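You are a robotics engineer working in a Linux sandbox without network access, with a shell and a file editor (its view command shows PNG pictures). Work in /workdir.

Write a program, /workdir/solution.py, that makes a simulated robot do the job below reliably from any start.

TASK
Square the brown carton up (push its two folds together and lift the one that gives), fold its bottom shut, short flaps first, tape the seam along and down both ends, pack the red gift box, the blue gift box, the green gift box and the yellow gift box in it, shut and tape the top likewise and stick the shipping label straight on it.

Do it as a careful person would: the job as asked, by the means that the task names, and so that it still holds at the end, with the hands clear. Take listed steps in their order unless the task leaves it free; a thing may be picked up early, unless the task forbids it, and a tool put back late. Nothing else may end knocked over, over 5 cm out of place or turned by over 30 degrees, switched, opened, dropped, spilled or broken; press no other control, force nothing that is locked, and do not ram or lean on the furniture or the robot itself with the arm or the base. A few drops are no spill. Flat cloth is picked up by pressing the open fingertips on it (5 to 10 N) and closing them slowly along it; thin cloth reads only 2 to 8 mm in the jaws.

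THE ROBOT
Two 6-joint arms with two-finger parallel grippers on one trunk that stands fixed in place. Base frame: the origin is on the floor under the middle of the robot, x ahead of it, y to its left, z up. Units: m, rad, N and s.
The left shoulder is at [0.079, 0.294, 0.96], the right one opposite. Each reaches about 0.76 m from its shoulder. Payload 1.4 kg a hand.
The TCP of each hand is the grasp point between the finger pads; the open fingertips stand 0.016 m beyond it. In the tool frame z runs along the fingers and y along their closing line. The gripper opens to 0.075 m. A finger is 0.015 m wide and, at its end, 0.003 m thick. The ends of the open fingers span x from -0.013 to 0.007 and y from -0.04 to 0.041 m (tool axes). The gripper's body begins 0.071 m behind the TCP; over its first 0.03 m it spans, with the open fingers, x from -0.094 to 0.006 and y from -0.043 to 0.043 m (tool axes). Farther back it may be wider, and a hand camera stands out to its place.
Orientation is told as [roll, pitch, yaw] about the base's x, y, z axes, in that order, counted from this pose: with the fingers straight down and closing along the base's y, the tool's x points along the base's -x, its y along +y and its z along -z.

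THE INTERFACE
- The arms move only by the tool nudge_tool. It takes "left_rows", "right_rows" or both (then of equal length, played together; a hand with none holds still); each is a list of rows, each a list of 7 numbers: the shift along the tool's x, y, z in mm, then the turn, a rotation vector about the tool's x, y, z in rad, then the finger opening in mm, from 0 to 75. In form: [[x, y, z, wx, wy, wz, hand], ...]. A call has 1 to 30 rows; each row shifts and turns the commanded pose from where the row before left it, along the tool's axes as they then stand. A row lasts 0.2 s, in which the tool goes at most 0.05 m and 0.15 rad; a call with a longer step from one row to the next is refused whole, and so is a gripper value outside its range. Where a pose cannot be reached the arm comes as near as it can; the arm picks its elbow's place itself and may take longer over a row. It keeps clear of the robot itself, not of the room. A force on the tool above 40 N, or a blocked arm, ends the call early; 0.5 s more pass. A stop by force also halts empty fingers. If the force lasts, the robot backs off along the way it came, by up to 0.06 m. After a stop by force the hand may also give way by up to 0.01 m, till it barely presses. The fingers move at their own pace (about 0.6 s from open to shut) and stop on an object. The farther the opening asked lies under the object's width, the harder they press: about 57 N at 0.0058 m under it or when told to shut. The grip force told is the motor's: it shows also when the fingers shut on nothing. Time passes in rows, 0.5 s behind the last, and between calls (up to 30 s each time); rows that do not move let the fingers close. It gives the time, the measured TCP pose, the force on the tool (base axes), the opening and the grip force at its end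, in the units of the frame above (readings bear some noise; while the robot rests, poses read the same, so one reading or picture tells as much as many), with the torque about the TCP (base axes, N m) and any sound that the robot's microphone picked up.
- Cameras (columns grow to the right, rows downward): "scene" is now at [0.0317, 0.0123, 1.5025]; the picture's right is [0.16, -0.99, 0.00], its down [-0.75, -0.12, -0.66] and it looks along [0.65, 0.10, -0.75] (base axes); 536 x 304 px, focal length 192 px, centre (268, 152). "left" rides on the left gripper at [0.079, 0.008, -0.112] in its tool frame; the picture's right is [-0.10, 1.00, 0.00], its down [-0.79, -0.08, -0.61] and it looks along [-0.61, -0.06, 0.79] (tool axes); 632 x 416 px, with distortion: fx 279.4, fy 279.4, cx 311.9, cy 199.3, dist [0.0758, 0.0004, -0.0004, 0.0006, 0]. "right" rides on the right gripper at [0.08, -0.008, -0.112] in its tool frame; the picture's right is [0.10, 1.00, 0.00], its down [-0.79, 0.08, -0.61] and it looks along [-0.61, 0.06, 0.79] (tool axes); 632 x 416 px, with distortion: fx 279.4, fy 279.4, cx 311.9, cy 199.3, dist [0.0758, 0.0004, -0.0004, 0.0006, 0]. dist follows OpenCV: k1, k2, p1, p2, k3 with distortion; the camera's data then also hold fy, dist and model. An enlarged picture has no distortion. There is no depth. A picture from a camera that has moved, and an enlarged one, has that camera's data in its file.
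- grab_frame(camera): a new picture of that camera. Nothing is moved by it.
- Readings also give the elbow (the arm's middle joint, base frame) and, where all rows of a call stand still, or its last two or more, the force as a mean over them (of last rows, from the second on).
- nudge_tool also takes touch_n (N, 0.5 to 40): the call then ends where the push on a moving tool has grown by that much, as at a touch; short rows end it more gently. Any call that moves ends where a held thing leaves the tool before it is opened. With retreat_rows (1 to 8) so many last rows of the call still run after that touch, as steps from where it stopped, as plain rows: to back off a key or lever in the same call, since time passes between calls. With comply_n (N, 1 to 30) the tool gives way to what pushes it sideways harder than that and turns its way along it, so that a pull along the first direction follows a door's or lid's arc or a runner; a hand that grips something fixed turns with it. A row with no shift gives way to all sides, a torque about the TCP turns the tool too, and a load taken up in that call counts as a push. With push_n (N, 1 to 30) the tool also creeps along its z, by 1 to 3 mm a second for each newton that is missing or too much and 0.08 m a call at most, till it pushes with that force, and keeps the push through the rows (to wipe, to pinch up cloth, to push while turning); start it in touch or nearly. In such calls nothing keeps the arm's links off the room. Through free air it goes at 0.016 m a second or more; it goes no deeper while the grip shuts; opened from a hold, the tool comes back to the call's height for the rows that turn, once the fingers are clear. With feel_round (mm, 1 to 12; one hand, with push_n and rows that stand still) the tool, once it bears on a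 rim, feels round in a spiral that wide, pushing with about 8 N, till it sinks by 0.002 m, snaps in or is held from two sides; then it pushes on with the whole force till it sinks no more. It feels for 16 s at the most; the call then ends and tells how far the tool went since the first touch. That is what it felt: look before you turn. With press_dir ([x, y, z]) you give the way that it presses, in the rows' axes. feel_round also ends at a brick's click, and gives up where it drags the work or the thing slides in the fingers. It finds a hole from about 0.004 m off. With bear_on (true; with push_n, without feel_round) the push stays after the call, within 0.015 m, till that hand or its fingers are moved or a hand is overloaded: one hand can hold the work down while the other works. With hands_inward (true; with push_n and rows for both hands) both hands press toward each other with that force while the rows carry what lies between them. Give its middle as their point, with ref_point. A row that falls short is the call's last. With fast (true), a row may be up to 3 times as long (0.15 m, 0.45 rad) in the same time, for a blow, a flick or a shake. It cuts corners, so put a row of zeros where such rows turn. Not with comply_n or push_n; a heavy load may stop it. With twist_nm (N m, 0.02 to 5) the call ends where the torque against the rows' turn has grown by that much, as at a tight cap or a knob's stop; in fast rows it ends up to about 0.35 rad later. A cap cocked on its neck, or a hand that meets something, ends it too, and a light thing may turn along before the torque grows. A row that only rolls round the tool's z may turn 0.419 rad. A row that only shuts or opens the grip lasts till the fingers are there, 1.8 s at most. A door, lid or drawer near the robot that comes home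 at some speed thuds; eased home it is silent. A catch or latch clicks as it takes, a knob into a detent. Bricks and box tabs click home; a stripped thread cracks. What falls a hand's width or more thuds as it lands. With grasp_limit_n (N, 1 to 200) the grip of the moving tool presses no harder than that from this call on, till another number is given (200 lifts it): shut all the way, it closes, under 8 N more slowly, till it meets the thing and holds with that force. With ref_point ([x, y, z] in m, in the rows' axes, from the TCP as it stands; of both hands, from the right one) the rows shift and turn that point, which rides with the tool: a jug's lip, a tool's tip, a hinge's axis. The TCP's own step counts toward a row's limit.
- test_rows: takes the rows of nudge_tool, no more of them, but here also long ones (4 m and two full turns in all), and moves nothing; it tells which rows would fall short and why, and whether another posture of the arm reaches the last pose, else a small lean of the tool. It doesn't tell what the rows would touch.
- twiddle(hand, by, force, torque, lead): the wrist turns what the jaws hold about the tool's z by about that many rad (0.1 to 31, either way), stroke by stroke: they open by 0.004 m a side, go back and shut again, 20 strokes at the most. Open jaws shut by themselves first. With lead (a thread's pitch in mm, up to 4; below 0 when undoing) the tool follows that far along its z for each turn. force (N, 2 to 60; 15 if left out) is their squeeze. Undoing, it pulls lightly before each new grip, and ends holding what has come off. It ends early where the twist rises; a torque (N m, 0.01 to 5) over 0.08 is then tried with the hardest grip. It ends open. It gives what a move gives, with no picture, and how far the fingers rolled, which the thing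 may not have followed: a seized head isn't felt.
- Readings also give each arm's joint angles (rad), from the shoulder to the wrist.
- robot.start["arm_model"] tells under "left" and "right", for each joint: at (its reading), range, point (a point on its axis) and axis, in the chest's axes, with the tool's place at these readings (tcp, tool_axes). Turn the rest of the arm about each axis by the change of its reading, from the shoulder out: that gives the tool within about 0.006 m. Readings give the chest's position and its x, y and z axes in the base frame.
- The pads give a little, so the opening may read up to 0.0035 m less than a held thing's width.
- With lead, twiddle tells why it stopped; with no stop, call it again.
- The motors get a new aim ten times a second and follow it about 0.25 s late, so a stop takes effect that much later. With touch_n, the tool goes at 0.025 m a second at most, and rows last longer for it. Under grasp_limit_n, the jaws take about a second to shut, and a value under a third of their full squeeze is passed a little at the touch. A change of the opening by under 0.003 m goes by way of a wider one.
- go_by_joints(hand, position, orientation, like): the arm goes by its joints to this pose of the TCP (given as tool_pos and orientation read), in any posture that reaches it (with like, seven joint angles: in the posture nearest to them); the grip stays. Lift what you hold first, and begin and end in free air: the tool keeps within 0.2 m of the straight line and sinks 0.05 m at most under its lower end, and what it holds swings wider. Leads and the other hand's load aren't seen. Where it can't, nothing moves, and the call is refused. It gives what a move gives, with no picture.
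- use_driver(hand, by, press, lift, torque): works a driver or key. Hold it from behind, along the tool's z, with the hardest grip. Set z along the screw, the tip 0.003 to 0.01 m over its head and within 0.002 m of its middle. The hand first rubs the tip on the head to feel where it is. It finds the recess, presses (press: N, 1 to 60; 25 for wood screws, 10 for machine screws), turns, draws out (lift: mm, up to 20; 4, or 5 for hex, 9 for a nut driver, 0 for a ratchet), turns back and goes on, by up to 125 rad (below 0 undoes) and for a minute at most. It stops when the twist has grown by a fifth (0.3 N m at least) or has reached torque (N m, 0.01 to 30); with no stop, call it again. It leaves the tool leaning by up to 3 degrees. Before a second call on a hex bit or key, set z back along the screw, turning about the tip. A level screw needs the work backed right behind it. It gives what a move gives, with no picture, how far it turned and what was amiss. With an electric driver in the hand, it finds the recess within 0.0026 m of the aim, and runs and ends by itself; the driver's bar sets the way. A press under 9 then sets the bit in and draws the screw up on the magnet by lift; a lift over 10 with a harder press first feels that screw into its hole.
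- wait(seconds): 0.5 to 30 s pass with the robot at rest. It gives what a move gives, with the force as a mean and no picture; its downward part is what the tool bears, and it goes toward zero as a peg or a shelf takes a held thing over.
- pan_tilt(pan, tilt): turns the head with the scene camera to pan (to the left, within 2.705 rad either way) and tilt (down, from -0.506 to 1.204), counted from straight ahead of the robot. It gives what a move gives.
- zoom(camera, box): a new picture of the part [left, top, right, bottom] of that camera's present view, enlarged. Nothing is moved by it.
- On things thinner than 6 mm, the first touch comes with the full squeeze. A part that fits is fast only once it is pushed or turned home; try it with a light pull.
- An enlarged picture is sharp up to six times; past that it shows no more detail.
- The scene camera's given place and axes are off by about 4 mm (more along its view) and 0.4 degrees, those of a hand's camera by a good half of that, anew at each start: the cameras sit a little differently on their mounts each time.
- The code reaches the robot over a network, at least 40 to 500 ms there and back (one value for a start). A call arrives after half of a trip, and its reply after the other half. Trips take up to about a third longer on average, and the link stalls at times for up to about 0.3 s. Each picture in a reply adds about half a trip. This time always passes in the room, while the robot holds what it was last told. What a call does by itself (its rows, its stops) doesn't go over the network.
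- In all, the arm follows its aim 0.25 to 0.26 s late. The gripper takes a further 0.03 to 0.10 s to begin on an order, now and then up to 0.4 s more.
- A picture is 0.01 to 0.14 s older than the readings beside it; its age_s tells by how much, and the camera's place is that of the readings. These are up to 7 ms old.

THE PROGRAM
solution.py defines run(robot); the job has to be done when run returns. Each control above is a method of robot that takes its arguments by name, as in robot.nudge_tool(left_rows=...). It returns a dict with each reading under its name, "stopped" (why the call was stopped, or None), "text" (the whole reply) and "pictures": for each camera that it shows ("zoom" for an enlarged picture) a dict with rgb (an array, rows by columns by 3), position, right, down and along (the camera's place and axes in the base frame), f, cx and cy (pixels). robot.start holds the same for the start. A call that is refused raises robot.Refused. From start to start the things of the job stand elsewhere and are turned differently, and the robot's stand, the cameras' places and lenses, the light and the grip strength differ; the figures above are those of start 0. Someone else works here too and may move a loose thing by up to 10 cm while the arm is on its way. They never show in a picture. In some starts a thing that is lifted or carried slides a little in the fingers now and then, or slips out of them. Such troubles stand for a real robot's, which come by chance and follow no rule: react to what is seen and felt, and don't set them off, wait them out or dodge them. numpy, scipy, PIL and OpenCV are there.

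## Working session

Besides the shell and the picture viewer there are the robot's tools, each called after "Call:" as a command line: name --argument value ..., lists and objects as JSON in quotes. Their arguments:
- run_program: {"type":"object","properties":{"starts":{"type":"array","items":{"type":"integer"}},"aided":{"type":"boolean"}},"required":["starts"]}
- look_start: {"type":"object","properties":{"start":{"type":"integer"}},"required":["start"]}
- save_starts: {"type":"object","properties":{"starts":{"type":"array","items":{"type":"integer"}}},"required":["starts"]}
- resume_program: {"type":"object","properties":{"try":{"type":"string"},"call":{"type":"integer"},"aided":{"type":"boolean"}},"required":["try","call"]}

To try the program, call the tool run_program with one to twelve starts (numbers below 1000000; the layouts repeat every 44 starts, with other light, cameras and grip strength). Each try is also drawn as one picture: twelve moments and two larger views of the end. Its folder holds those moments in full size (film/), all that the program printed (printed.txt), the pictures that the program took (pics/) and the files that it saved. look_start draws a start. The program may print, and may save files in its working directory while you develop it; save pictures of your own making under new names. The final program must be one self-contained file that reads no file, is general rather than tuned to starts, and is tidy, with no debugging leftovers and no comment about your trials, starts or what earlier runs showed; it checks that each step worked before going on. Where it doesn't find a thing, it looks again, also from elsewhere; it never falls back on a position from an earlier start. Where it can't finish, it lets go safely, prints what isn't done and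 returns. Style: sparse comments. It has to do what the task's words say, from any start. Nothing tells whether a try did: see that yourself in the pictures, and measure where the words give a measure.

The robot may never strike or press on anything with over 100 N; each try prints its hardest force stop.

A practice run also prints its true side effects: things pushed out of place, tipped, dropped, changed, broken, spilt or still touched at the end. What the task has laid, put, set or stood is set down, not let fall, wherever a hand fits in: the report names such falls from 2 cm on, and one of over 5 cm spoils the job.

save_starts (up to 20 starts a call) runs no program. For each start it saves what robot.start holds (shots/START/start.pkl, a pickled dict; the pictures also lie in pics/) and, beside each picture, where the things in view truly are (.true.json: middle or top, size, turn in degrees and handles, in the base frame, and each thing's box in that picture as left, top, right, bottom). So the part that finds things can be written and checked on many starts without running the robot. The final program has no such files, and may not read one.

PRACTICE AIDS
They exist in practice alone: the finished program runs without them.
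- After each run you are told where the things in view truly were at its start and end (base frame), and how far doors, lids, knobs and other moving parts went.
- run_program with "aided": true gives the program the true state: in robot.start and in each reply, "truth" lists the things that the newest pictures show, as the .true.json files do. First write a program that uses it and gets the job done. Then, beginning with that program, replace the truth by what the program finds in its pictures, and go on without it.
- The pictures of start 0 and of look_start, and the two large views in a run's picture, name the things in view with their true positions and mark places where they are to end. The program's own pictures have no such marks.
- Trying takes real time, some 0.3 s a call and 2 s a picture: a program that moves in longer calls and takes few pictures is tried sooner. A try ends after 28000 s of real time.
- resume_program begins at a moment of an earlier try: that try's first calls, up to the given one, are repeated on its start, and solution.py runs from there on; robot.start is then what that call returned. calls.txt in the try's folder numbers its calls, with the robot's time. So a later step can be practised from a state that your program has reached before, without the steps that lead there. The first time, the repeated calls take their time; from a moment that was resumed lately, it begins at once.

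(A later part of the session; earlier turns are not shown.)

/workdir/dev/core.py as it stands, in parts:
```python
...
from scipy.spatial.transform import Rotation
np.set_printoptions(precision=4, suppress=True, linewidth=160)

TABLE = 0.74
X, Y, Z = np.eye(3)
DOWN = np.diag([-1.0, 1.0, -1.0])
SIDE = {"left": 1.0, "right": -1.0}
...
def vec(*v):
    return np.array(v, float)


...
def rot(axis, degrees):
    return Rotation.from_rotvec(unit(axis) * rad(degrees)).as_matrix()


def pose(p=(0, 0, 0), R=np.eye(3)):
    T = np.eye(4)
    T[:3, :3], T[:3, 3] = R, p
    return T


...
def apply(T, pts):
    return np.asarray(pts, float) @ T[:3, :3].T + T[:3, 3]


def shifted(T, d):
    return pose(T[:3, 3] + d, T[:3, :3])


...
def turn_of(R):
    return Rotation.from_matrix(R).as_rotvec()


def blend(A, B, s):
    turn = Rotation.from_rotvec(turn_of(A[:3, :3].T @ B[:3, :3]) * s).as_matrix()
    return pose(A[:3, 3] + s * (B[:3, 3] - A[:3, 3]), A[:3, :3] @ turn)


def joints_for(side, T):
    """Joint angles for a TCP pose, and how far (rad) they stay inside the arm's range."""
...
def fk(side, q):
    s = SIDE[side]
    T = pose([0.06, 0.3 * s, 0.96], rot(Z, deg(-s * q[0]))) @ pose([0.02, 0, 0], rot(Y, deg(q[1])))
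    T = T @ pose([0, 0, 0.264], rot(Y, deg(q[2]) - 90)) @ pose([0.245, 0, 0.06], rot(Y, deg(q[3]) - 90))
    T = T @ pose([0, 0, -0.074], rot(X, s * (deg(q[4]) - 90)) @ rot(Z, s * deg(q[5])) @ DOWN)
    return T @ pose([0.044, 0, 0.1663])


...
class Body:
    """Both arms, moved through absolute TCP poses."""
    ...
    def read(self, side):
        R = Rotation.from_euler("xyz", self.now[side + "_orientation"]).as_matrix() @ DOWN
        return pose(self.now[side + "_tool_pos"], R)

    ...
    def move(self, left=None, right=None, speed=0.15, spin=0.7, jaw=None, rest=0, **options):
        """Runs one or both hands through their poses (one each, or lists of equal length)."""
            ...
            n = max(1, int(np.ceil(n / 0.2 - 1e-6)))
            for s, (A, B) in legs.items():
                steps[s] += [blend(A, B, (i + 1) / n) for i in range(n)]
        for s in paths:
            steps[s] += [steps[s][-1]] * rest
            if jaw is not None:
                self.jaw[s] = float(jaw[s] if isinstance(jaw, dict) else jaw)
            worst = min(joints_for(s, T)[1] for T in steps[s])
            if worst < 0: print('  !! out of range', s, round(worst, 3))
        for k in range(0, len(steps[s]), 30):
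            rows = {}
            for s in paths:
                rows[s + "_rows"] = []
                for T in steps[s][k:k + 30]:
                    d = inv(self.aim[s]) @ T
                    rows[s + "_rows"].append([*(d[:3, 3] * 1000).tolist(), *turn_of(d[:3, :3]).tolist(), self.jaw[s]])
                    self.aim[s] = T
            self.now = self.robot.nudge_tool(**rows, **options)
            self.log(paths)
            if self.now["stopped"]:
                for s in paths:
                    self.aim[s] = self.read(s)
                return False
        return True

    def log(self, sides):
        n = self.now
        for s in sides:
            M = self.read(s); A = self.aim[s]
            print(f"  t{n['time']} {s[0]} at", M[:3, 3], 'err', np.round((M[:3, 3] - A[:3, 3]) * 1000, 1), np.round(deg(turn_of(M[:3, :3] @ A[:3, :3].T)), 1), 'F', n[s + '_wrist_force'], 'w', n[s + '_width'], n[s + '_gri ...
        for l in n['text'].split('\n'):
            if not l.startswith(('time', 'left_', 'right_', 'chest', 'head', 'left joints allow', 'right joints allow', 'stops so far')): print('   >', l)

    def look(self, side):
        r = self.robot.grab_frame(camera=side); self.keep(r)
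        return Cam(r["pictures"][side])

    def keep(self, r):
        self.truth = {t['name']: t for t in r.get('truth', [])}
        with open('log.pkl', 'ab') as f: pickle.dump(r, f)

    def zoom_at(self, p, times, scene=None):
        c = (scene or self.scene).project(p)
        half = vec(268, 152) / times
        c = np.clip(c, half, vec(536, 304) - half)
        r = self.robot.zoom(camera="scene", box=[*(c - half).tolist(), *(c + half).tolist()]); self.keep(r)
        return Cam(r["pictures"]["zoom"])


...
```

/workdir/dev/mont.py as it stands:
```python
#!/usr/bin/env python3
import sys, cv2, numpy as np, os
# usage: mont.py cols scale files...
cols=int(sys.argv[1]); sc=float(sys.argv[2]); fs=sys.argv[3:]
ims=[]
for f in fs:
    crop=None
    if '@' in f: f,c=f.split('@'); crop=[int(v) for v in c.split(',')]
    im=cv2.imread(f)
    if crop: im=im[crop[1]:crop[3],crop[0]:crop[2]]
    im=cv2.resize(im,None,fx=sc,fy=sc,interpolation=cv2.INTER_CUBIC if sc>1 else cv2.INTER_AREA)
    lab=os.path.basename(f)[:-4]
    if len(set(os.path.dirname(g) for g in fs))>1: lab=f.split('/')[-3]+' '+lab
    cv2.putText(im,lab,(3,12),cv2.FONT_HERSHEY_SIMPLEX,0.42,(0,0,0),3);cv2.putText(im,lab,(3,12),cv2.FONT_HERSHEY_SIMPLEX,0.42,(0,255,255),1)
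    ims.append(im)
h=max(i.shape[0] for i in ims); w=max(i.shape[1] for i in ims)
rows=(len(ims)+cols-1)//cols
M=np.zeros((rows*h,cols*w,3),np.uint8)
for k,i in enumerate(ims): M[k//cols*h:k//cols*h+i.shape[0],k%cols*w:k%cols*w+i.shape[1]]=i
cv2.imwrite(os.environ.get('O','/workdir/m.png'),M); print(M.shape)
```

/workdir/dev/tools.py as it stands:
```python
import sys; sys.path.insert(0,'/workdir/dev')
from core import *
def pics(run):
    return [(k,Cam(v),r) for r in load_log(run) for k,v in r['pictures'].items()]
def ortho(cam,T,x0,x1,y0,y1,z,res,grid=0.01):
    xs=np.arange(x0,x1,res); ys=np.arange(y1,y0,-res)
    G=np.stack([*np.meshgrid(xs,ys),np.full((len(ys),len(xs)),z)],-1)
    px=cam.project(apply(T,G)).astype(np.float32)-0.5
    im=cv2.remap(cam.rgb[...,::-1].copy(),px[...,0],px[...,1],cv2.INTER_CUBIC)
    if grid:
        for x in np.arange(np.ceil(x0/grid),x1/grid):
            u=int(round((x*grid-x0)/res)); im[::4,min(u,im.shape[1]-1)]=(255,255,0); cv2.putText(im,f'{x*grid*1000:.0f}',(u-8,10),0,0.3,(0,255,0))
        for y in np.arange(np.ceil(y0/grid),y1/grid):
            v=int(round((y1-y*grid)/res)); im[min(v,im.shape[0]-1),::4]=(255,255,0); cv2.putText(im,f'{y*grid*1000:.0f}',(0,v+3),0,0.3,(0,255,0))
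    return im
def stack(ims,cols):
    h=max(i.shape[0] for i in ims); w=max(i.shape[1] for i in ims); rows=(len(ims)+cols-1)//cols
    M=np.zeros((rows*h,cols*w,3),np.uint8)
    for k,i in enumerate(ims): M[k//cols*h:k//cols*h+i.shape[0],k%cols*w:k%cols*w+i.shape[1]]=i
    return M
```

```bash
cd /workdir; python3 - <<'EOF'
s=open('dev/core.py').read()
s=s.replace("""            if worst < 0: print('  !! out of range', s, round(worst, 3))
""","""            if worst < 0:
                T = min(steps[s], key=lambda T: joints_for(s, T)[1])
                raise RuntimeError(f'out of range {s} {worst:.3f} {T[:3,3]} {joints_for(s, T)[0]}')
""")
s=s.replace("""            if self.now["stopped"]:""","""            if self.now["stopped"] or "out of reach" in self.now["text"]:""")
s=s.replace("""            self.log(paths)
""","""            self.log(paths)
            with open('moves.pkl', 'ab') as f: pickle.dump(({s: steps[s][k:k + 30] for s in paths}, options, {a: v for a, v in self.now.items() if a != 'pictures'}), f)
""")
s=s.replace("""    def log(self, sides):""","""    def settle(self, left=None, right=None, rounds=3, tol=0.002):
        goals = {s: T for s, T in (("left", left), ("right", right)) if T is not None}
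        for _ in range(rounds):
            aims = {}
            for s, T in goals.items():
                M = self.read(s)
                dp, dR = T[:3, 3] - M[:3, 3], T[:3, :3] @ M[:3, :3].T
                if np.linalg.norm(dp) > tol or np.linalg.norm(turn_of(dR)) > tol * 15:
                    aims[s] = pose(self.aim[s][:3, 3] + dp, dR @ self.aim[s][:3, :3])
            if not aims: break
            self.move(**aims)

    def tell(self, tag='', names=('carton',)):
        T = {t['name']: t for t in self.now.get('truth', [])}
        self.truth = T
        o = []
        for n, t in sorted(T.items()):
            if not any(k in n for k in names) or 'inside' in n: continue
            n = ''.join(w[0] for w in n.replace('brown carton ', '').split())
            o.append(f"{n} {t['now']:.0f}" if 'now' in t else f"{n} {t['centre']} y{t['yaw']:.0f} t{t['tilt']:.0f}")
        print('##', tag, ', '.join(o))

    def log(self, sides):""")
s=s.replace("""        self.truth = {t['name']: t for t in r.get('truth', [])}
""","""        self.truth = {t['name']: t for t in r.get('truth', [])}; self.now['truth'] = r.get('truth', [])
        r = dict(r, readings={a: v for a, v in self.now.items() if a != 'pictures'})
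""")
s=s.replace('''np.set_printoptions(precision=4, suppress=True, linewidth=160)
''','''np.set_printoptions(precision=4, suppress=True, linewidth=160)
def note(*a):
    with open('notes.txt', 'a') as f: print(*a, file=f)
''')
s=s.replace('print(f"  t{n','note(f"  t{n').replace("print('   >'","note('   >'").replace("print('##'","note('##'")
open('dev/core.py','w').write(s)
EOF
cat > dev/e3.py <<'EOF'
def tip(p,R): return pose(p,R)@pose([0.003,0,-0.016])
def run(robot):
    b = Body(robot)
    park={s:pose([0.28,0.42*SIDE[s],0.98],DOWN) for s in SIDE}
    robot.pan_tilt(pan=0, tilt=1.0)
    b.scene = b.look('scene')
    b.move(left=pose([0.5,0.1,1.2],rot(Z,-30)@rot(Y,-115)@DOWN),right=pose([0.5,-0.1,1.2],rot(Z,30)@rot(Y,-115)@DOWN@rot(Z,-90)))
    b.zoom_at(vec(0.42,0.15,1.17),3); b.zoom_at(vec(0.42,-0.15,1.17),3)
    b.move(**b.aim,jaw=0,rest=3)
    b.zoom_at(vec(0.42,0.15,1.17),3); b.zoom_at(vec(0.42,-0.15,1.17),3); b.look('left')
    RL=rot(X,-25)@DOWN; RR=rot(X,25)@DOWN
    b.move(left=tip([0.36,0.205,0.85],RL),right=tip([0.36,-0.215,0.85],RR))
    L,R=tip([0.36,0.205,0.77],RL),tip([0.36,-0.215,0.77],RR)
    b.move(left=L,right=R); b.settle(left=L,right=R)
    b.zoom_at(vec(0.36,0,0.75),3); b.tell()
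    for i in range(7):
        b.move(left=shifted(b.aim['left'],-0.01*Z),right=shifted(b.aim['right'],-0.01*Z),speed=0.03,rest=2)
    for i in range(3):
        b.move(left=shifted(b.aim['left'],0.01*Z),right=shifted(b.aim['right'],0.01*Z),speed=0.03,rest=2)
    b.zoom_at(vec(0.36,0,0.75),3); b.tell()
    for i in range(5):
        b.move(left=shifted(b.aim['left'],-0.01*Y),right=shifted(b.aim['right'],0.01*Y),speed=0.03,rest=2); b.tell()
    b.zoom_at(vec(0.36,0,0.75),3); b.tell()
    for i in range(5):
        b.move(right=shifted(b.aim['right'],0.01*Z),speed=0.03,rest=2); b.tell()
    b.zoom_at(vec(0.36,0,0.75),3); b.tell()
EOF
cat dev/core.py dev/e3.py > solution.py
cat > dev/fake.py <<'EOF'
# dry run of solution.py against a kinematic stub
import sys,runpy,pickle,os,numpy as np
os.makedirs('/tmp/dry',exist_ok=True); os.chdir('/tmp/dry'); os.system('rm -f *')
g=runpy.run_path('/workdir/solution.py'); globals().update(g)
class R:
    Refused=ValueError
    def __init__(s):
        s.start=pickle.load(open('/workdir/shots/2/start.pkl','rb'))
        if len(sys.argv)>1:
            f=open(f'/workdir/runs/{sys.argv[1]}/moves.pkl','rb')
            while True:
                try: m=pickle.load(f)
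                except EOFError: break
                if len(sys.argv)>2 and m[2]['time']>float(sys.argv[2])+.01: break
                s.start.update(m[2])
        s.s=dict(s.start); s.s['stopped']=None; s.s['text']=''
    def nudge_tool(s,**k):
        s.s=dict(s.s)
        for h in SIDE:
            T=pose(s.s[h+'_tool_pos'],Rotation.from_euler('xyz',s.s[h+'_orientation']).as_matrix()@DOWN)
            for r in k.get(h+'_rows',[]):
                assert np.linalg.norm(r[:3])<=50 and np.linalg.norm(r[3:6])<=.15
                T=T@pose(np.array(r[:3])/1000,Rotation.from_rotvec(r[3:6]).as_matrix())
            s.s[h+'_tool_pos']=T[:3,3]; s.s[h+'_orientation']=Rotation.from_matrix(T[:3,:3]@DOWN).as_euler('xyz')
        return s.s
    def __getattr__(s,n): return lambda **k: dict(s.s,pictures=dict(s.start['pictures'],zoom=s.start['pictures']['scene']))
g['run'](R()); print('dry ok')
EOF
python3 dev/fake.py
```

```text
dry ok
```

Call:
run_program --starts '[2]' --aided true

```text
start 2: the program ran to its end; ended at 61 s after 38 calls; force stops 0; side effects: parcel is still touched; picture: runs/007_start2/film.png
truly, at the start (base frame, m): brown carton middle [0.36, 0.085, 0.742], turned -90.0 degrees; red gift box middle [0.539, 0.101, 0.756], turned 111.0 degrees; brown carton inside top [0.32, 0.085, 0.818], turned -90.0 degrees; blue gift box middle [0.543, 0.271, 0.756], turned -169.0 degrees; green gift box middle [0.304, 0.26, 0.756], turned -80.0 degrees; yellow gift box middle [0.408, 0.466, 0.756], turned -123.0 degrees; shipping label middle [0.58, -0.27, 0.815], turned -90.0 degrees; red tape gun middle [0.384, -0.381, 0.769], turned 10.0 degrees; brown carton left bottom flap middle [0.28, 0.12, 0.748], turned to 0.0 degrees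 (shut 90.0, open 0.0); brown carton left wall middle [0.36, 0.12, 0.748], turned to 2.0 degrees (shut 90.0, open 0.0); brown carton front bottom flap middle [0.276, 0.085, 0.742], turned to 0.0 degrees (shut 90.0, open 0.0); brown carton left top flap middle [0.44, 0.12, 0.748], turned to 0.0 degrees (shut 90.0, open 0.0); brown carton front top flap middle [0.444, 0.085, 0.742], turned to 0.0 degrees (shut 90.0, open 0.0); brown carton right bottom flap middle [0.28, -0.1, 0.744], turned to -0.0 degrees (shut 90.0, open 0.0); brown carton right wall middle [0.36, -0.1, 0.744], turned to 2.0 degrees (shut 90.0, open 0.0); label feeder middle [0.606, -0.27, 0.777], turned -90.0 degrees
truly, at the end (base frame, m): red gift box middle [0.539, 0.101, 0.756], turned 111.0 degrees; brown carton inside top [0.32, 0.094, 0.818], turned -90.0 degrees; blue gift box middle [0.543, 0.271, 0.756], turned -169.0 degrees; green gift box middle [0.304, 0.26, 0.756], turned -80.0 degrees; yellow gift box middle [0.408, 0.466, 0.756], turned -123.0 degrees; shipping label middle [0.58, -0.27, 0.815], turned -90.0 degrees; brown carton left wall middle [0.36, 0.129, 0.748], turned to 2.0 degrees (shut 90.0, open 0.0); brown carton right wall middle [0.359, -0.092, 0.744], turned to 2.0 degrees (shut 90.0, open 0.0); brown carton left bottom flap middle [0.28, 0.129, 0.748], turned to 0.0 degrees (shut 90.0, open 0.0); brown carton right bottom flap middle [0.279, -0.091, 0.744], turned to -0.0 degrees (shut 90.0, open 0.0); brown carton left top flap middle [0.44, 0.128, 0.748], turned to 0.0 degrees (shut 90.0, open 0.0); brown carton back wall middle [0.359, -0.056, 0.751], turned to 178.0 degrees (shut 90.0, open 0.0); brown carton back bottom flap middle [0.275, -0.056, 0.751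], turned to 0.0 degrees (shut 90.0, open 0.0); brown carton front bottom flap middle [0.276, 0.094, 0.742], turned to 0.0 degrees (shut 90.0, open 0.0); brown carton front top flap middle [0.444, 0.093, 0.742], turned to 0.0 degrees (shut 90.0, open 0.0); brown carton back top flap middle [0.443, -0.057, 0.751], turned to 0.0 degrees (shut 90.0, open 0.0)
truly, parts that move: brown carton left bottom flap turns from 90 (shut) to 0 (open) degrees: 0 at the start, 0 to 0 on the way, 0 at the end; brown carton left wall turns from 90 (shut) to 0 (open) degrees: 2 at the start, 2 to 2 on the way, 2 at the end; brown carton front bottom flap turns from 90 (shut) to 0 (open) degrees: 0 at the start, 0 to 0 on the way, 0 at the end; brown carton left top flap turns from 90 (shut) to 0 (open) degrees: 0 at the start, 0 to 0 on the way, 0 at the end; brown carton front top flap turns from 90 (shut) to 0 (open) degrees: 0 at the start, 0 to 0 on the way, 0 at the end; brown carton right bottom flap turns from 90 (shut) to 0 (open) degrees: -0 at the start, -0 to -0 on the way, -0 at the end; brown carton right wall turns from 90 (shut) to 0 (open) degrees: 2 at the start, 2 to 2 on the way, 2 at the end; brown carton right top flap turns from 90 (shut) to 0 (open) degrees: -0 at the start, -0 to -0 on the way, -0 at the end
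```

```bash
cd /workdir; cut -c1-110 runs/007_start2/notes.txt | grep -v '##' | sed 's/ w 0.*//' | tail -52; dev/mont.py 3 1.1 runs/007_start2/pics/*zoom.png
```

```text
  t6.8 l at [0.5027 0.1058 1.186 ] err [  2.7   5.8 -14. ] [0.2 4.  1.2] F [-1.2, 1.0, 0.0]
  t6.8 r at [ 0.501  -0.1054  1.1846] err [  1.   -5.4 -15.4] [ 0.7  4.  -1.4] F [-1.8, -1.6, -0.4]
  t10.3 l at [0.5002 0.1055 1.1962] err [ 0.2  5.5 -3.8] [-0.4  1.6  0.8] F [-0.7, 1.2, 0.2]
  t10.3 r at [ 0.4985 -0.1014  1.1913] err [-1.5 -1.4 -8.7] [ 0.2  2.  -0.2] F [-2.4, -0.6, -0.2]
  t17.3 l at [0.3573 0.2124 0.8628] err [ 0.3  0.6 -1.7] [ 1.1 -0.9  0.5] F [-3.4, -1.4, -0.9]
  t17.3 r at [ 0.3573 -0.2265  0.8601] err [ 0.3 -4.7 -4.4] [-2.3 -1.3  0.5] F [-3.5, 0.8, -0.9]
  t18.9 l at [0.3565 0.2138 0.7918] err [-0.5  2.   7.3] [1.2 0.8 0.3] F [0.8, -0.2, 1.5]
  t18.9 r at [ 0.3546 -0.2237  0.7897] err [-2.4 -1.9  5.2] [-1.3  0.8  0.5] F [-0.5, 0.0, 1.4]
  t20.0 l at [0.3613 0.2125 0.7841] err [3.8 2.8 6.9] [ 1.5 -0.3  0.3] F [-0.3, 0.4, 1.0]
  t20.0 r at [ 0.3619 -0.2225  0.7849] err [ 2.5 -2.7  5.6] [-1.5 -0.4  0.7] F [-0.2, -0.2, 1.4]
  t21.2 l at [0.3621 0.2113 0.7845] err [8.9 2.3 6.9] [ 1.3 -1.8 -0.1] F [-0.5, -0.7, 1.2]
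  t21.2 r at [ 0.3613 -0.2213  0.7843] err [ 6.8 -2.2  5.4] [-1.1 -1.7  0.8] F [0.1, 0.7, 1.0]
  t22.4 l at [0.3597 0.2118 0.7837] err [11.6  2.4  6.1] [ 1.  -2.9 -0.4] F [0.3, -0.2, 0.9]
  t22.4 r at [ 0.3608 -0.2212  0.7843] err [10.6 -1.7  5.2] [-0.8 -2.9  0.9] F [0.4, 0.7, 1.2]
  t25.0 l at [0.3534 0.2121 0.7751] err [5.3 2.7 7.5] [ 1.1 -1.3 -0.4] F [0.9, -0.7, 1.6]
  t25.0 r at [ 0.3541 -0.2213  0.7754] err [ 3.9 -1.8  6.3] [-0.8 -0.9  1. ] F [0.1, -0.2, 1.3]
  t26.7 l at [0.354  0.2123 0.7648] err [5.9 2.9 7.2] [ 1.1 -1.3 -0.4] F [-0.2, -0.4, 1.6]
  t26.7 r at [ 0.354  -0.2212  0.766 ] err [ 3.8 -1.7  6.9] [-0.8 -0.9  1. ] F [0.8, 0.6, 1.1]
  t28.5 l at [0.3533 0.2121 0.7566] err [5.2 2.7 9. ] [ 1.  -1.1 -0.3] F [0.3, 0.9, 5.5]
  t28.5 r at [ 0.3535 -0.2214  0.7558] err [ 3.3 -1.9  6.7] [-0.8 -0.9  0.8] F [0.7, -0.3, 3.5]
  t30.2 l at [0.3528 0.2109 0.7559] err [ 4.7  1.5 18.3] [-0.1 -0.9 -0. ] F [-0.2, 3.2, 9.6]
  t30.2 r at [ 0.3534 -0.22    0.7554] err [ 3.2 -0.5 16.3] [-0.1 -0.5  0.3] F [0.1, -2.7, 11.1]
  t32.0 l at [0.3529 0.2112 0.7551] err [ 4.8  1.8 27.5] [-1.2 -0.5  0.6] F [-3.3, 6.7, 18.5]
  t32.0 r at [ 0.3535 -0.2202  0.7551] err [ 3.3 -0.7 26. ] [ 1.  -0.1 -0.5] F [-2.1, -5.6, 17.5]
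  t33.8 l at [0.3531 0.2115 0.7542] err [ 5.   2.1 36.6] [-2.1  0.3  1.1] F [-2.5, 8.2, 25.5]
  t33.8 r at [ 0.354  -0.221   0.7547] err [ 3.8 -1.5 35.6] [ 2.3  0.6 -1.4] F [-3.3, -8.2, 25.3]
  t35.7 l at [0.353  0.2118 0.7532] err [ 4.9  2.4 45.6] [-2.9  1.3  1.7] F [-3.1, 11.0, 32.1]
  t35.7 r at [ 0.3539 -0.2211  0.7539] err [ 3.7 -1.6 44.8] [ 3.2  1.7 -2.3] F [-4.0, -12.8, 31.9]
  t37.5 l at [0.3533 0.2119 0.7544] err [ 5.2  2.5 36.8] [-2.9  1.2  1.8] F [-1.6, 10.2, 24.5]
  t37.5 r at [ 0.3539 -0.2211  0.7547] err [ 3.7 -1.6 35.6] [ 3.2  1.6 -2.3] F [-2.3, -10.3, 26.8]
  t39.2 l at [0.3535 0.2117 0.7552] err [ 5.4  2.3 27.6] [-2.9  1.2  1.8] F [1.8, 9.6, 20.7]
  t39.2 r at [ 0.3539 -0.2212  0.7548] err [ 3.7 -1.7 25.7] [ 3.2  1.5 -2.4] F [0.5, -9.7, 18.6]
  t41.0 l at [0.3534 0.2116 0.7558] err [ 5.3  2.2 18.2] [-2.5  0.9  1.6] F [2.9, 7.1, 13.9]
  t41.0 r at [ 0.3537 -0.2209  0.7552] err [ 3.5 -1.4 16.1] [ 2.4  1.1 -2. ] F [2.4, -5.1, 11.4]
  t43.5 l at [0.3532 0.2097 0.7562] err [ 5.1 10.3 18.6] [-0.6  0.8  1.4] F [1.9, 8.9, 14.2]
  t43.5 r at [ 0.3536 -0.2197  0.7556] err [  3.4 -10.2  16.5] [ 0.6  0.9 -1.3] F [1.5, -8.1, 13.6]
  t45.3 l at [0.3532 0.2083 0.7561] err [ 5.1 18.9 18.5] [1.5 0.8 1.4] F [0.5, 11.9, 18.8]
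  t45.3 r at [ 0.3533 -0.2192  0.7557] err [  3.1 -19.7  16.6] [-1.4  0.8 -1.2] F [0.4, -11.7, 17.1]
  t47.1 l at [0.3528 0.2071 0.756 ] err [ 4.7 27.7 18.4] [3.5 0.8 1.5] F [0.6, 13.7, 20.7]
  t47.1 r at [ 0.3532 -0.2184  0.7561] err [  3.  -28.9  17. ] [-3.7  0.8 -1.2] F [0.4, -13.8, 19.6]
  t48.8 l at [0.3528 0.2056 0.7559] err [ 4.7 36.2 18.3] [5.6 0.6 1.6] F [0.0, 16.0, 23.5]
  t48.8 r at [ 0.3528 -0.2171  0.7559] err [  2.6 -37.6  16.8] [-6.   0.7 -1.1] F [0.3, -17.0, 21.6]
  t50.7 l at [0.3526 0.2043 0.7556] err [ 4.5 44.9 18. ] [7.9 0.5 1.6] F [-0.5, 17.6, 24.5]
  t50.7 r at [ 0.3527 -0.2166  0.7562] err [  2.5 -47.1  17.1] [-8.3  0.5 -1. ] F [-1.0, -19.0, 24.9]
  t53.1 r at [ 0.3527 -0.2166  0.7563] err [  2.5 -47.1   7.2] [-8.9  0.4 -0.8] F [-0.1, -17.2, 17.0]
  t55.0 r at [ 0.3514 -0.1764  0.7595] err [ 1.2 -6.9  0.4] [-2.2 -0.4  0.8] F [1.1, -0.3, 0.9]
  t56.7 r at [ 0.3511 -0.1759  0.7597] err [ 0.9 -6.4 -9.4] [-2.2 -0.4  0.8] F [1.6, -0.2, -0.7]
  t58.5 r at [ 0.3484 -0.176   0.7668] err [ -1.8  -6.5 -12.3] [-2.1  0.2  0.6] F [0.8, 0.7, -2.0]
  t60.3 r at [ 0.3464 -0.1747  0.7772] err [ -3.8  -5.2 -11.9] [-1.6  0.5  0.6] F [0.8, -0.9, -2.7]
(1002, 1770, 3)
```

View /workdir/m.png

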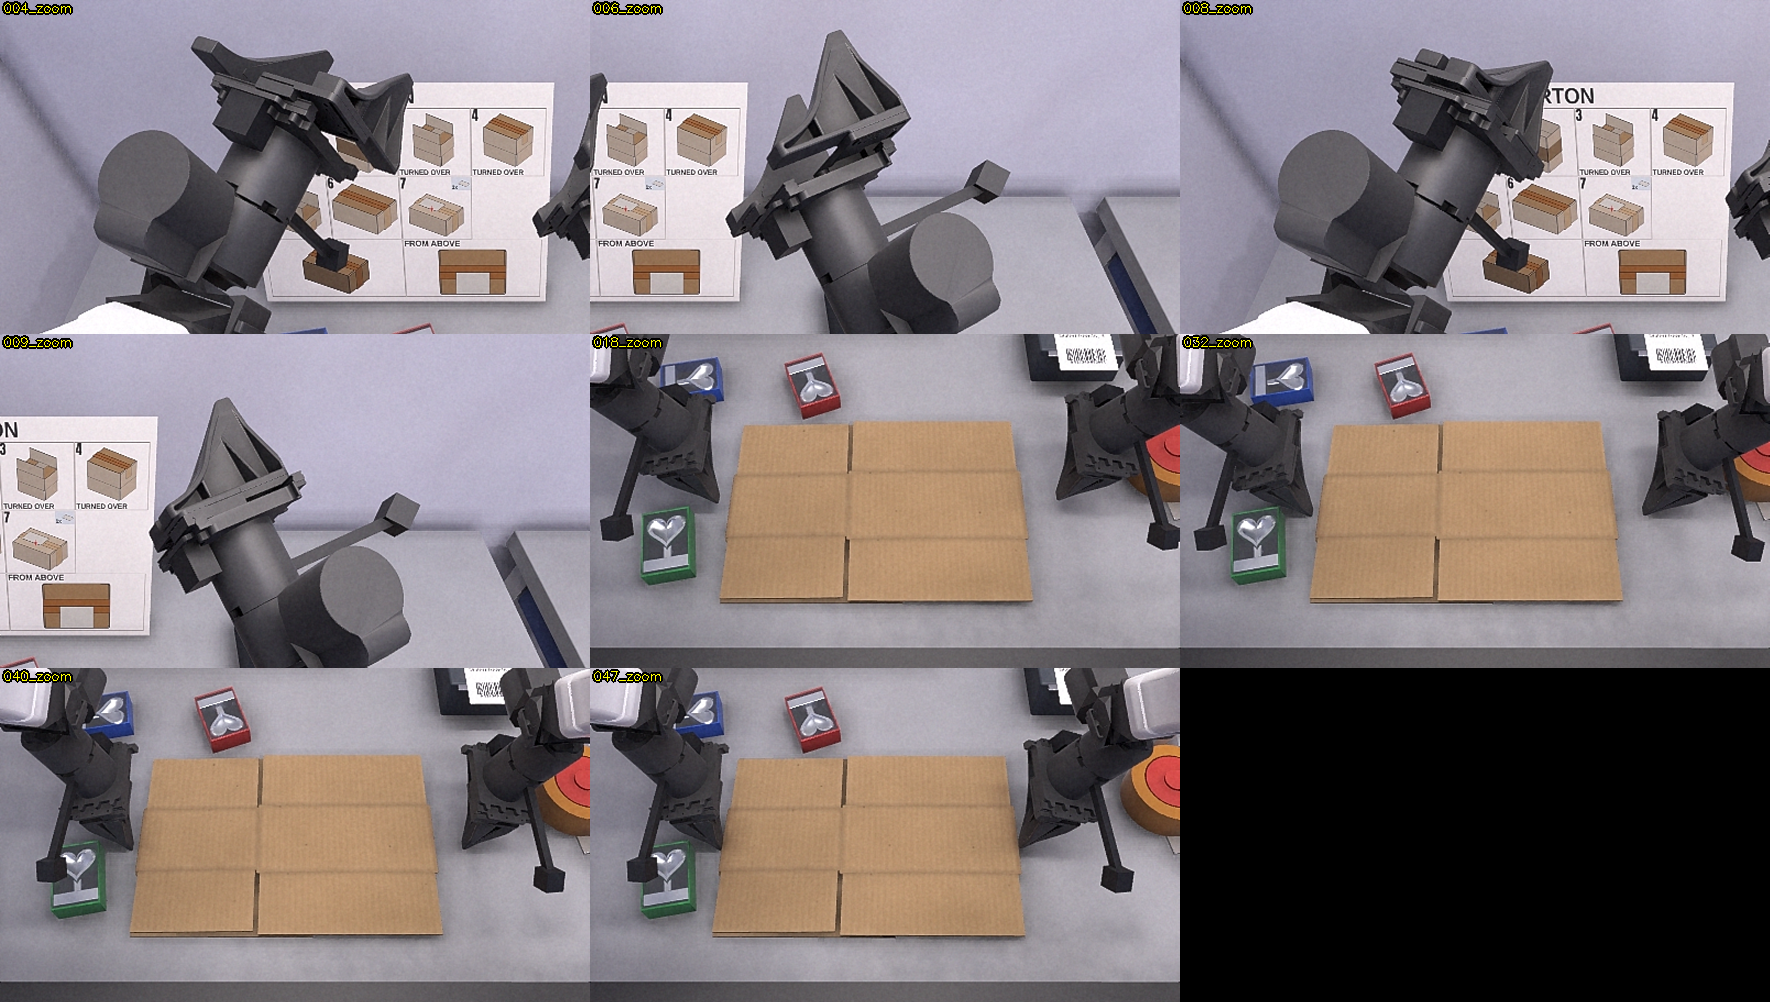

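```bash
cd /workdir; cat > dev/e4.py <<'EOF'
def run(robot):
    b = Body(robot); rng=np.random.default_rng(1)
    def draw(s):
        while True:
            T=pose([rng.uniform(.3,.58),SIDE[s]*rng.uniform(.17,.34),rng.uniform(.9,1.08)],rot(Z,rng.uniform(-60,60))@rot(X,rng.uniform(-30,30))@rot(Y,rng.uniform(-60,10))@DOWN)
            if rng.random()<0.4: T=blend(b.aim[s],T,0.15)
            if min(joints_for(s,blend(b.aim[s],T,u))[1] for u in np.linspace(0.1,1,10))>0.15 and joints_for(s,T)[0][1]>-0.1 and abs(apply(T,[0.08,0,-.112])[1])>0.08 and abs(apply(T,[-0.04,0,-.17])[1])<0.4: return T
    t=time.time()
    for i in range(70):
        b.move(left=draw('left'),right=draw('right'),speed=[0.05,0.12,0.22][i%3],rest=0)
        if i%5==0: b.move(**b.aim,rest=5)
    print(time.time()-t)
EOF
cat dev/core.py dev/e4.py > solution.py; python3 dev/fake.py
```

```text
0.36448168754577637
dry ok
```

Call:
run_program --starts '[2,8]'

```text
start 2: the program ran to its end; ended at 209 s after 84 calls; force stops 0; side effects: none; picture: runs/008_start2/film.png
truly, at the start (base frame, m): brown carton middle [0.36, 0.085, 0.742], turned -90.0 degrees; red gift box middle [0.539, 0.101, 0.756], turned 111.0 degrees; brown carton inside top [0.32, 0.085, 0.818], turned -90.0 degrees; blue gift box middle [0.543, 0.271, 0.756], turned -169.0 degrees; green gift box middle [0.304, 0.26, 0.756], turned -80.0 degrees; yellow gift box middle [0.408, 0.466, 0.756], turned -123.0 degrees; shipping label middle [0.58, -0.27, 0.815], turned -90.0 degrees; red tape gun middle [0.384, -0.381, 0.769], turned 10.0 degrees; brown carton left bottom flap middle [0.28, 0.12, 0.748], turned to 0.0 degrees (shut 90.0, open 0.0); brown carton left wall middle [0.36, 0.12,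 0.748], turned to 2.0 degrees (shut 90.0, open 0.0); brown carton front bottom flap middle [0.276, 0.085, 0.742], turned to 0.0 degrees (shut 90.0, open 0.0); brown carton left top flap middle [0.44, 0.12, 0.748], turned to 0.0 degrees (shut 90.0, open 0.0); brown carton front top flap middle [0.444, 0.085, 0.742], turned to 0.0 degrees (shut 90.0, open 0.0); brown carton right bottom flap middle [0.28, -0.1, 0.744], turned to -0.0 degrees (shut 90.0, open 0.0); brown carton right wall middle [0.36, -0.1, 0.744], turned to 2.0 degrees (shut 90.0, open 0.0); label feeder middle [0.606, -0.27, 0.777], turned -90.0 degrees
truly, at the end (base frame, m): brown carton middle [0.36, 0.085, 0.742], turned -90.0 degrees; red gift box middle [0.539, 0.101, 0.756], turned 111.0 degrees; brown carton inside top [0.32, 0.085, 0.818], turned -90.0 degrees; blue gift box middle [0.543, 0.271, 0.756], turned -169.0 degrees; green gift box middle [0.304, 0.26, 0.756], turned -80.0 degrees; yellow gift box middle [0.408, 0.466, 0.756], turned -123.0 degrees; shipping label middle [0.58, -0.27, 0.815], turned -90.0 degrees; brown carton left wall middle [0.36, 0.12, 0.748], turned to 2.0 degrees (shut 90.0, open 0.0); red tape gun middle [0.384, -0.381, 0.769], turned 10.0 degrees; label feeder middle [0.606, -0.27, 0.777], turned -90.0 degrees; brown carton back top flap middle [0.444, -0.065, 0.751], turned to 0.0 degrees (shut 90.0, open 0.0); brown carton left bottom flap middle [0.28, 0.12, 0.748], turned to 0.0 degrees (shut 90.0, open 0.0); brown carton left top flap middle [0.44, 0.12, 0.748], turned to 0.0 degrees (shut 90.0, open 0.0); brown carton back wall middle [0.36, -0.065, 0.751], turned to 178.0 degrees (shut 90.0, open 0.0); brown carton front bottom flap middle [0.276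, 0.085, 0.742], turned to 0.0 degrees (shut 90.0, open 0.0); brown carton front top flap middle [0.444, 0.085, 0.742], turned to 0.0 degrees (shut 90.0, open 0.0)
truly, parts that move: brown carton left bottom flap turns from 90 (shut) to 0 (open) degrees: 0 at the start, 0 to 0 on the way, 0 at the end; brown carton left wall turns from 90 (shut) to 0 (open) degrees: 2 at the start, 2 to 2 on the way, 2 at the end; brown carton front bottom flap turns from 90 (shut) to 0 (open) degrees: 0 at the start, 0 to 0 on the way, 0 at the end; brown carton left top flap turns from 90 (shut) to 0 (open) degrees: 0 at the start, 0 to 0 on the way, 0 at the end; brown carton front top flap turns from 90 (shut) to 0 (open) degrees: 0 at the start, 0 to 0 on the way, 0 at the end; brown carton right bottom flap turns from 90 (shut) to 0 (open) degrees: -0 at the start, -0 to -0 on the way, -0 at the end; brown carton right wall turns from 90 (shut) to 0 (open) degrees: 2 at the start, 2 to 2 on the way, 2 at the end; brown carton right top flap turns from 90 (shut) to 0 (open) degrees: -0 at the start, -0 to -0 on the way, -0 at the end
189.0816388130188

start 8: the program ran to its end; ended at 185 s after 84 calls; force stops 0; side effects: none; picture: runs/008_start8/film.png
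truly, at the start (base frame, m): brown carton middle [0.41, 0.085, 0.742], turned -90.0 degrees; red gift box middle [0.436, 0.294, 0.756], turned -61.0 degrees; brown carton inside top [0.37, 0.085, 0.818], turned -90.0 degrees; blue gift box middle [0.623, 0.241, 0.756], turned 27.0 degrees; green gift box middle [0.397, 0.485, 0.756], turned 129.0 degrees; yellow gift box middle [0.533, 0.367, 0.756], turned -2.0 degrees; shipping label middle [0.63, -0.27, 0.815], turned -90.0 degrees; brown carton back bottom flap middle [0.326, -0.065, 0.751], turned to 0.0 degrees (shut 90.0, open 0.0); brown carton back wall middle [0.41, -0.065, 0.751], turned to 178.0 degrees (shut 90.0, open 0.0); brown carton front bottom flap middle [0.326, 0.085, 0.742], turned to 0.0 degrees (shut 90.0, open 0.0); brown carton left bottom flap middle [0.33, 0.12, 0.748], turned to 0.0 degrees (shut 90.0, open 0.0); brown carton back top flap middle [0.494, -0.065, 0.751], turned to 0.0 degrees (shut 90.0, open 0.0); brown carton left wall middle [0.41, 0.12, 0.748], turned to 2.0 degrees (shut 90.0, open 0.0); brown carton front top flap middle [0.494, 0.085, 0.742], turned to 0.0 degrees (shut 90.0, open 0.0); brown carton left top flap middle [0.49, 0.12, 0.748], turned to 0.0 degrees (shut 90.0, open 0.0); red tape gun middle [0.434, -0.381, 0.769], turned 10.0 degrees
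truly, at the end (base frame, m): brown carton middle [0.41, 0.085, 0.742], turned -90.0 degrees; red gift box middle [0.436, 0.294, 0.756], turned -61.0 degrees; brown carton inside top [0.37, 0.085, 0.818], turned -90.0 degrees; blue gift box middle [0.623, 0.241, 0.756], turned 27.0 degrees; green gift box middle [0.397, 0.485, 0.756], turned 129.0 degrees; yellow gift box middle [0.533, 0.367, 0.756], turned -2.0 degrees; shipping label middle [0.63, -0.27, 0.815], turned -90.0 degrees; red tape gun middle [0.434, -0.381, 0.769], turned 10.0 degrees; brown carton left bottom flap middle [0.33, 0.12, 0.748], turned to 0.0 degrees (shut 90.0, open 0.0); brown carton back wall middle [0.41, -0.065, 0.751], turned to 178.0 degrees (shut 90.0, open 0.0); brown carton back top flap middle [0.494, -0.065, 0.751], turned to 0.0 degrees (shut 90.0, open 0.0); brown carton left wall middle [0.41, 0.12, 0.748], turned to 2.0 degrees (shut 90.0, open 0.0); brown carton back bottom flap middle [0.326, -0.065, 0.751], turned to 0.0 degrees (shut 90.0, open 0.0); brown carton front bottom flap middle [0.326, 0.085, 0.742], turned to 0.0 degrees (shut 90.0, open 0.0); label feeder middle [0.656, -0.27, 0.777], turned -90.0 degrees; brown carton left top flap middle [0.49, 0.12, 0.748], turned to 0.0 degrees (shut 90.0, open 0.0)
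truly, parts that move: brown carton back bottom flap turns from 90 (shut) to 0 (open) degrees: 0 at the start, 0 to 0 on the way, 0 at the end; brown carton back wall turns from 90 (shut) to 0 (open) degrees: 178 at the start, 178 to 178 on the way, 178 at the end; brown carton front bottom flap turns from 90 (shut) to 0 (open) degrees: 0 at the start, 0 to 0 on the way, 0 at the end; brown carton left bottom flap turns from 90 (shut) to 0 (open) degrees: 0 at the start, 0 to 0 on the way, 0 at the end; brown carton back top flap turns from 90 (shut) to 0 (open) degrees: 0 at the start, 0 to 0 on the way, 0 at the end; brown carton left wall turns from 90 (shut) to 0 (open) degrees: 2 at the start, 2 to 2 on the way, 2 at the end; brown carton front top flap turns from 90 (shut) to 0 (open) degrees: 0 at the start, 0 to 0 on the way, 0 at the end; brown carton left top flap turns from 90 (shut) to 0 (open) degrees: 0 at the start, 0 to 0 on the way, 0 at the end
162.60180282592773
```

```bash
cd /workdir; ls -l --time-style=full-iso runs/008_start*/{solution.py,notes.txt}; cat >> dev/tools.py <<'EOF'
def moves(run):
    out=[]
    with open(f'/workdir/runs/{run}/moves.pkl','rb') as f:
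        while True:
            try: out.append(pickle.load(f))
            except EOFError: return out
EOF
python3 -c "import matplotlib; print(matplotlib.__version__)"; cat > dev/a3.py <<'EOF'
from tools import *
from scipy.optimize import least_squares
ims=[]
for run in ('008_start2','008_start8'):
  M=moves(run)
  for s in SIDE:
    Qc=[np.array([joints_for(s,T)[0] for T in m[0][s]]) for m in M]
    Qr=np.array([np.delete(m[2][s+'_joint angles'],2) for m in M]); Qe=np.array([q[-1] for q in Qc])
    def grav(q):
        a=q[...,1]; b=a+q[...,2]-.24; c=a+q[...,2]+q[...,3]
        g5=np.sin(c); g4=np.sin(b)*.75+.25*g5; g2=np.sin(a)+g4*.8
        return np.stack([0*a,g2,g4,g5,np.cos(c)*np.cos(q[...,4]),np.sin(c)*np.sin(q[...,5])],-1)
    G=[grav(q) for q in Qc]
    for j in range(6):
        def sim(x):
            q=Qc[0][0,j]; o=[]
            for c,g in zip(Qc,G):
                for v,gg in zip(c[:,j],g[:,j]):
                    m=v+x[1]+x[2]*gg; f=x[0]+x[3]*abs(gg); q=min(max(q,m-f),m+f)
                o.append(q)
            return np.array(o)
        r=least_squares(lambda x:np.r_[sim(x)-Qr[:,j],x*0.1],[0.01,0,0,0])
        print(run,s[0],j,'fric,bias,grav,loadfric',np.round(r.x*1000,1),'rms raw',round(np.std(Qr[:,j]-Qe[:,j])*1000,1),'res',round(np.std(r.fun)*1000,1))
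        if s=='right':
            im=np.full((200,200,3),255,np.uint8); e=Qr[:,j]-Qe[:,j]; p=sim(r.x)-Qe[:,j]
            for k in range(len(e)): cv2.circle(im,(int(100+p[k]*2000),int(100-e[k]*2000)),2,(0,0,255) if np.ptp(Qc[k][:,j])==0 else (0,0,0),-1)
            ims.append(im)
cv2.imwrite('/workdir/m.png',stack(ims,6))
EOF
cd dev; python3 a3.py
```

```text
-rw-r--r-- 1 agent agent 18021 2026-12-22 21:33:50.726636188 +0000 runs/008_start2/notes.txt
-rw-r--r-- 1 agent agent  9942 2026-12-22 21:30:41.096739261 +0000 runs/008_start2/solution.py
-rw-r--r-- 1 agent agent 18001 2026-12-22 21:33:23.816994372 +0000 runs/008_start8/notes.txt
-rw-r--r-- 1 agent agent  9942 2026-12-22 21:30:40.617062940 +0000 runs/008_start8/solution.py
008_start2 l 0 fric,bias,grav,loadfric [6.3 2.9 0.  0. ] rms raw 6.6 res 2.5
008_start2 l 1 fric,bias,grav,loadfric [ 3.2  5.1 -3.5 23.4] rms raw 24.5 res 4.1
008_start2 l 2 fric,bias,grav,loadfric [ 46.6  -3.1   8.7 -31.4] rms raw 20.4 res 6.0
008_start2 l 3 fric,bias,grav,loadfric [23.  -4.1  1.7  7.3] rms raw 27.0 res 8.5
008_start2 l 4 fric,bias,grav,loadfric [24.8  1.2 -2.4  2.4] rms raw 25.2 res 5.6
008_start2 l 5 fric,bias,grav,loadfric [19.3  4.1 -9.9  6.5] rms raw 22.2 res 9.1
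008_start2 r 0 fric,bias,grav,loadfric [7.5 0.6 0.  0. ] rms raw 7.6 res 2.8
008_start2 r 1 fric,bias,grav,loadfric [ 8.3 -5.8  8.9 16.3] rms raw 20.8 res 4.2
008_start2 r 2 fric,bias,grav,loadfric [  7.3  23.  -23.7  13.6] rms raw 18.2 res 6.4
008_start2 r 3 fric,bias,grav,loadfric [21.8 -0.3  1.5 19.2] rms raw 29.1 res 8.6
008_start2 r 4 fric,bias,grav,loadfric [25.5  4.2 -5.1  0.8] rms raw 25.3 res 6.2
008_start2 r 5 fric,bias,grav,loadfric [22.7  1.6 -3.2  5.6] rms raw 24.6 res 8.9
008_start8 l 0 fric,bias,grav,loadfric [6.2 2.3 0.  0. ] rms raw 6.5 res 2.5
008_start8 l 1 fric,bias,grav,loadfric [ 4.1  7.3 -6.8 21. ] rms raw 23.9 res 4.0
008_start8 l 2 fric,bias,grav,loadfric [ 27.9  -4.8  11.3 -10.3] rms raw 19.3 res 5.8
008_start8 l 3 fric,bias,grav,loadfric [26.7 -3.7  2.5  7.2] rms raw 30.7 res 8.8
008_start8 l 4 fric,bias,grav,loadfric [24.4  1.4 -3.8  4.2] rms raw 25.5 res 6.1
008_start8 l 5 fric,bias,grav,loadfric [ 22.    4.9 -13.6   1.8] rms raw 23.6 res 8.9
008_start8 r 0 fric,bias,grav,loadfric [8.7 0.5 0.  0. ] rms raw 8.5 res 2.6
008_start8 r 1 fric,bias,grav,loadfric [17.6  1.3  3.5  9.5] rms raw 24.0 res 3.3
008_start8 r 2 fric,bias,grav,loadfric [ 33.3  -9.1  13.7 -16. ] rms raw 19.5 res 4.7
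008_start8 r 3 fric,bias,grav,loadfric [19.6  0.1  2.8  9.7] rms raw 25.0 res 8.9
008_start8 r 4 fric,bias,grav,loadfric [18.2  1.3 -6.9  3.6] rms raw 20.0 res 5.8
008_start8 r 5 fric,bias,grav,loadfric [18.6  2.4 -8.9  9.9] rms raw 22.0 res 8.7Traceback (most recent call last):
  File "<string>", line 1, in <module>
    import matplotlib; print(matplotlib.__version__)
    ^^^^^^^^^^^^^^^^^
ModuleNotFoundError: No module named 'matplotlib'
```

```bash
cd /workdir/dev; cat > a4.py <<'EOF'
from tools import *
def jac(s,q):
    T=fk(s,q); J=np.zeros((6,6))
    for j in range(6):
        U=fk(s,q+np.eye(6)[j]*1e-5); J[:,j]=np.r_[(U-T)[:3,3],turn_of(U[:3,:3]@T[:3,:3].T)]/1e-5
    return J
for run in ('007_start2','008_start8'):
  M=moves(run)
  for s in SIDE:
    E=[];Tq=[]
    for m in M:
        if s not in m[0]: continue
        q=np.delete(m[2][s+'_joint angles'],2); E.append(q-joints_for(s,m[0][s][-1])[0]); Tq.append(jac(s,q).T@np.r_[m[2][s+'_wrist_force'],m[2][s+'_moment']])
    E=np.array(E);Tq=np.array(Tq)
    print(run,s,np.array([np.polyfit(E[:,j],Tq[:,j],1)[0] for j in range(6)]).round(1),np.array([np.corrcoef(E[:,j],Tq[:,j])[0,1] for j in range(6)]).round(2))
    if run=='008_start8' and s=='left':
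        for k in range(0,36,6): print((E[k]*1000).round(),(E[k+1]*1000).round())
EOF
python3 a4.py
```

```text
007_start2 left [70.1 88.9 70.9  9.  10.9  6.9] [0.99 0.89 0.87 0.76 0.88 0.9 ]
007_start2 right [65.9 72.4 54.3 12.2 11.8  7.9] [0.99 0.9  0.86 0.87 0.92 0.87]
008_start8 left [ 25.7 -11.9  47.4 -13.1  -0.8   2.6] [ 0.4  -0.61  0.88 -0.55 -0.16  0.61]
[  4. -18. -17.  36. -25. -19.] [  4. -18. -17.  33. -22. -12.]
[ -8.  30. -20.  37. -25. -22.] [ -8.  23. -10.  25. -18. -17.]
[ -3.  18. -11.  37.  23.  43.] [-3. 18. -9. 18. 23. 24.]
[ -6. -22.  18. -36.  24. -21.] [ -6. -20.  18. -23.  22. -12.]
[ -0.  28. -19.  32. -19.  23.] [ -0.  28. -19.  28. -14.  19.]
[ -7. -21.  -5.  35. -28. -33.] [ -5. -21.  -5.  26. -19. -10.]
008_start8 right [ 12.9  -8.   46.7 -14.7  -1.    1. ] [ 0.28 -0.41  0.91 -0.51 -0.15  0.31]
```

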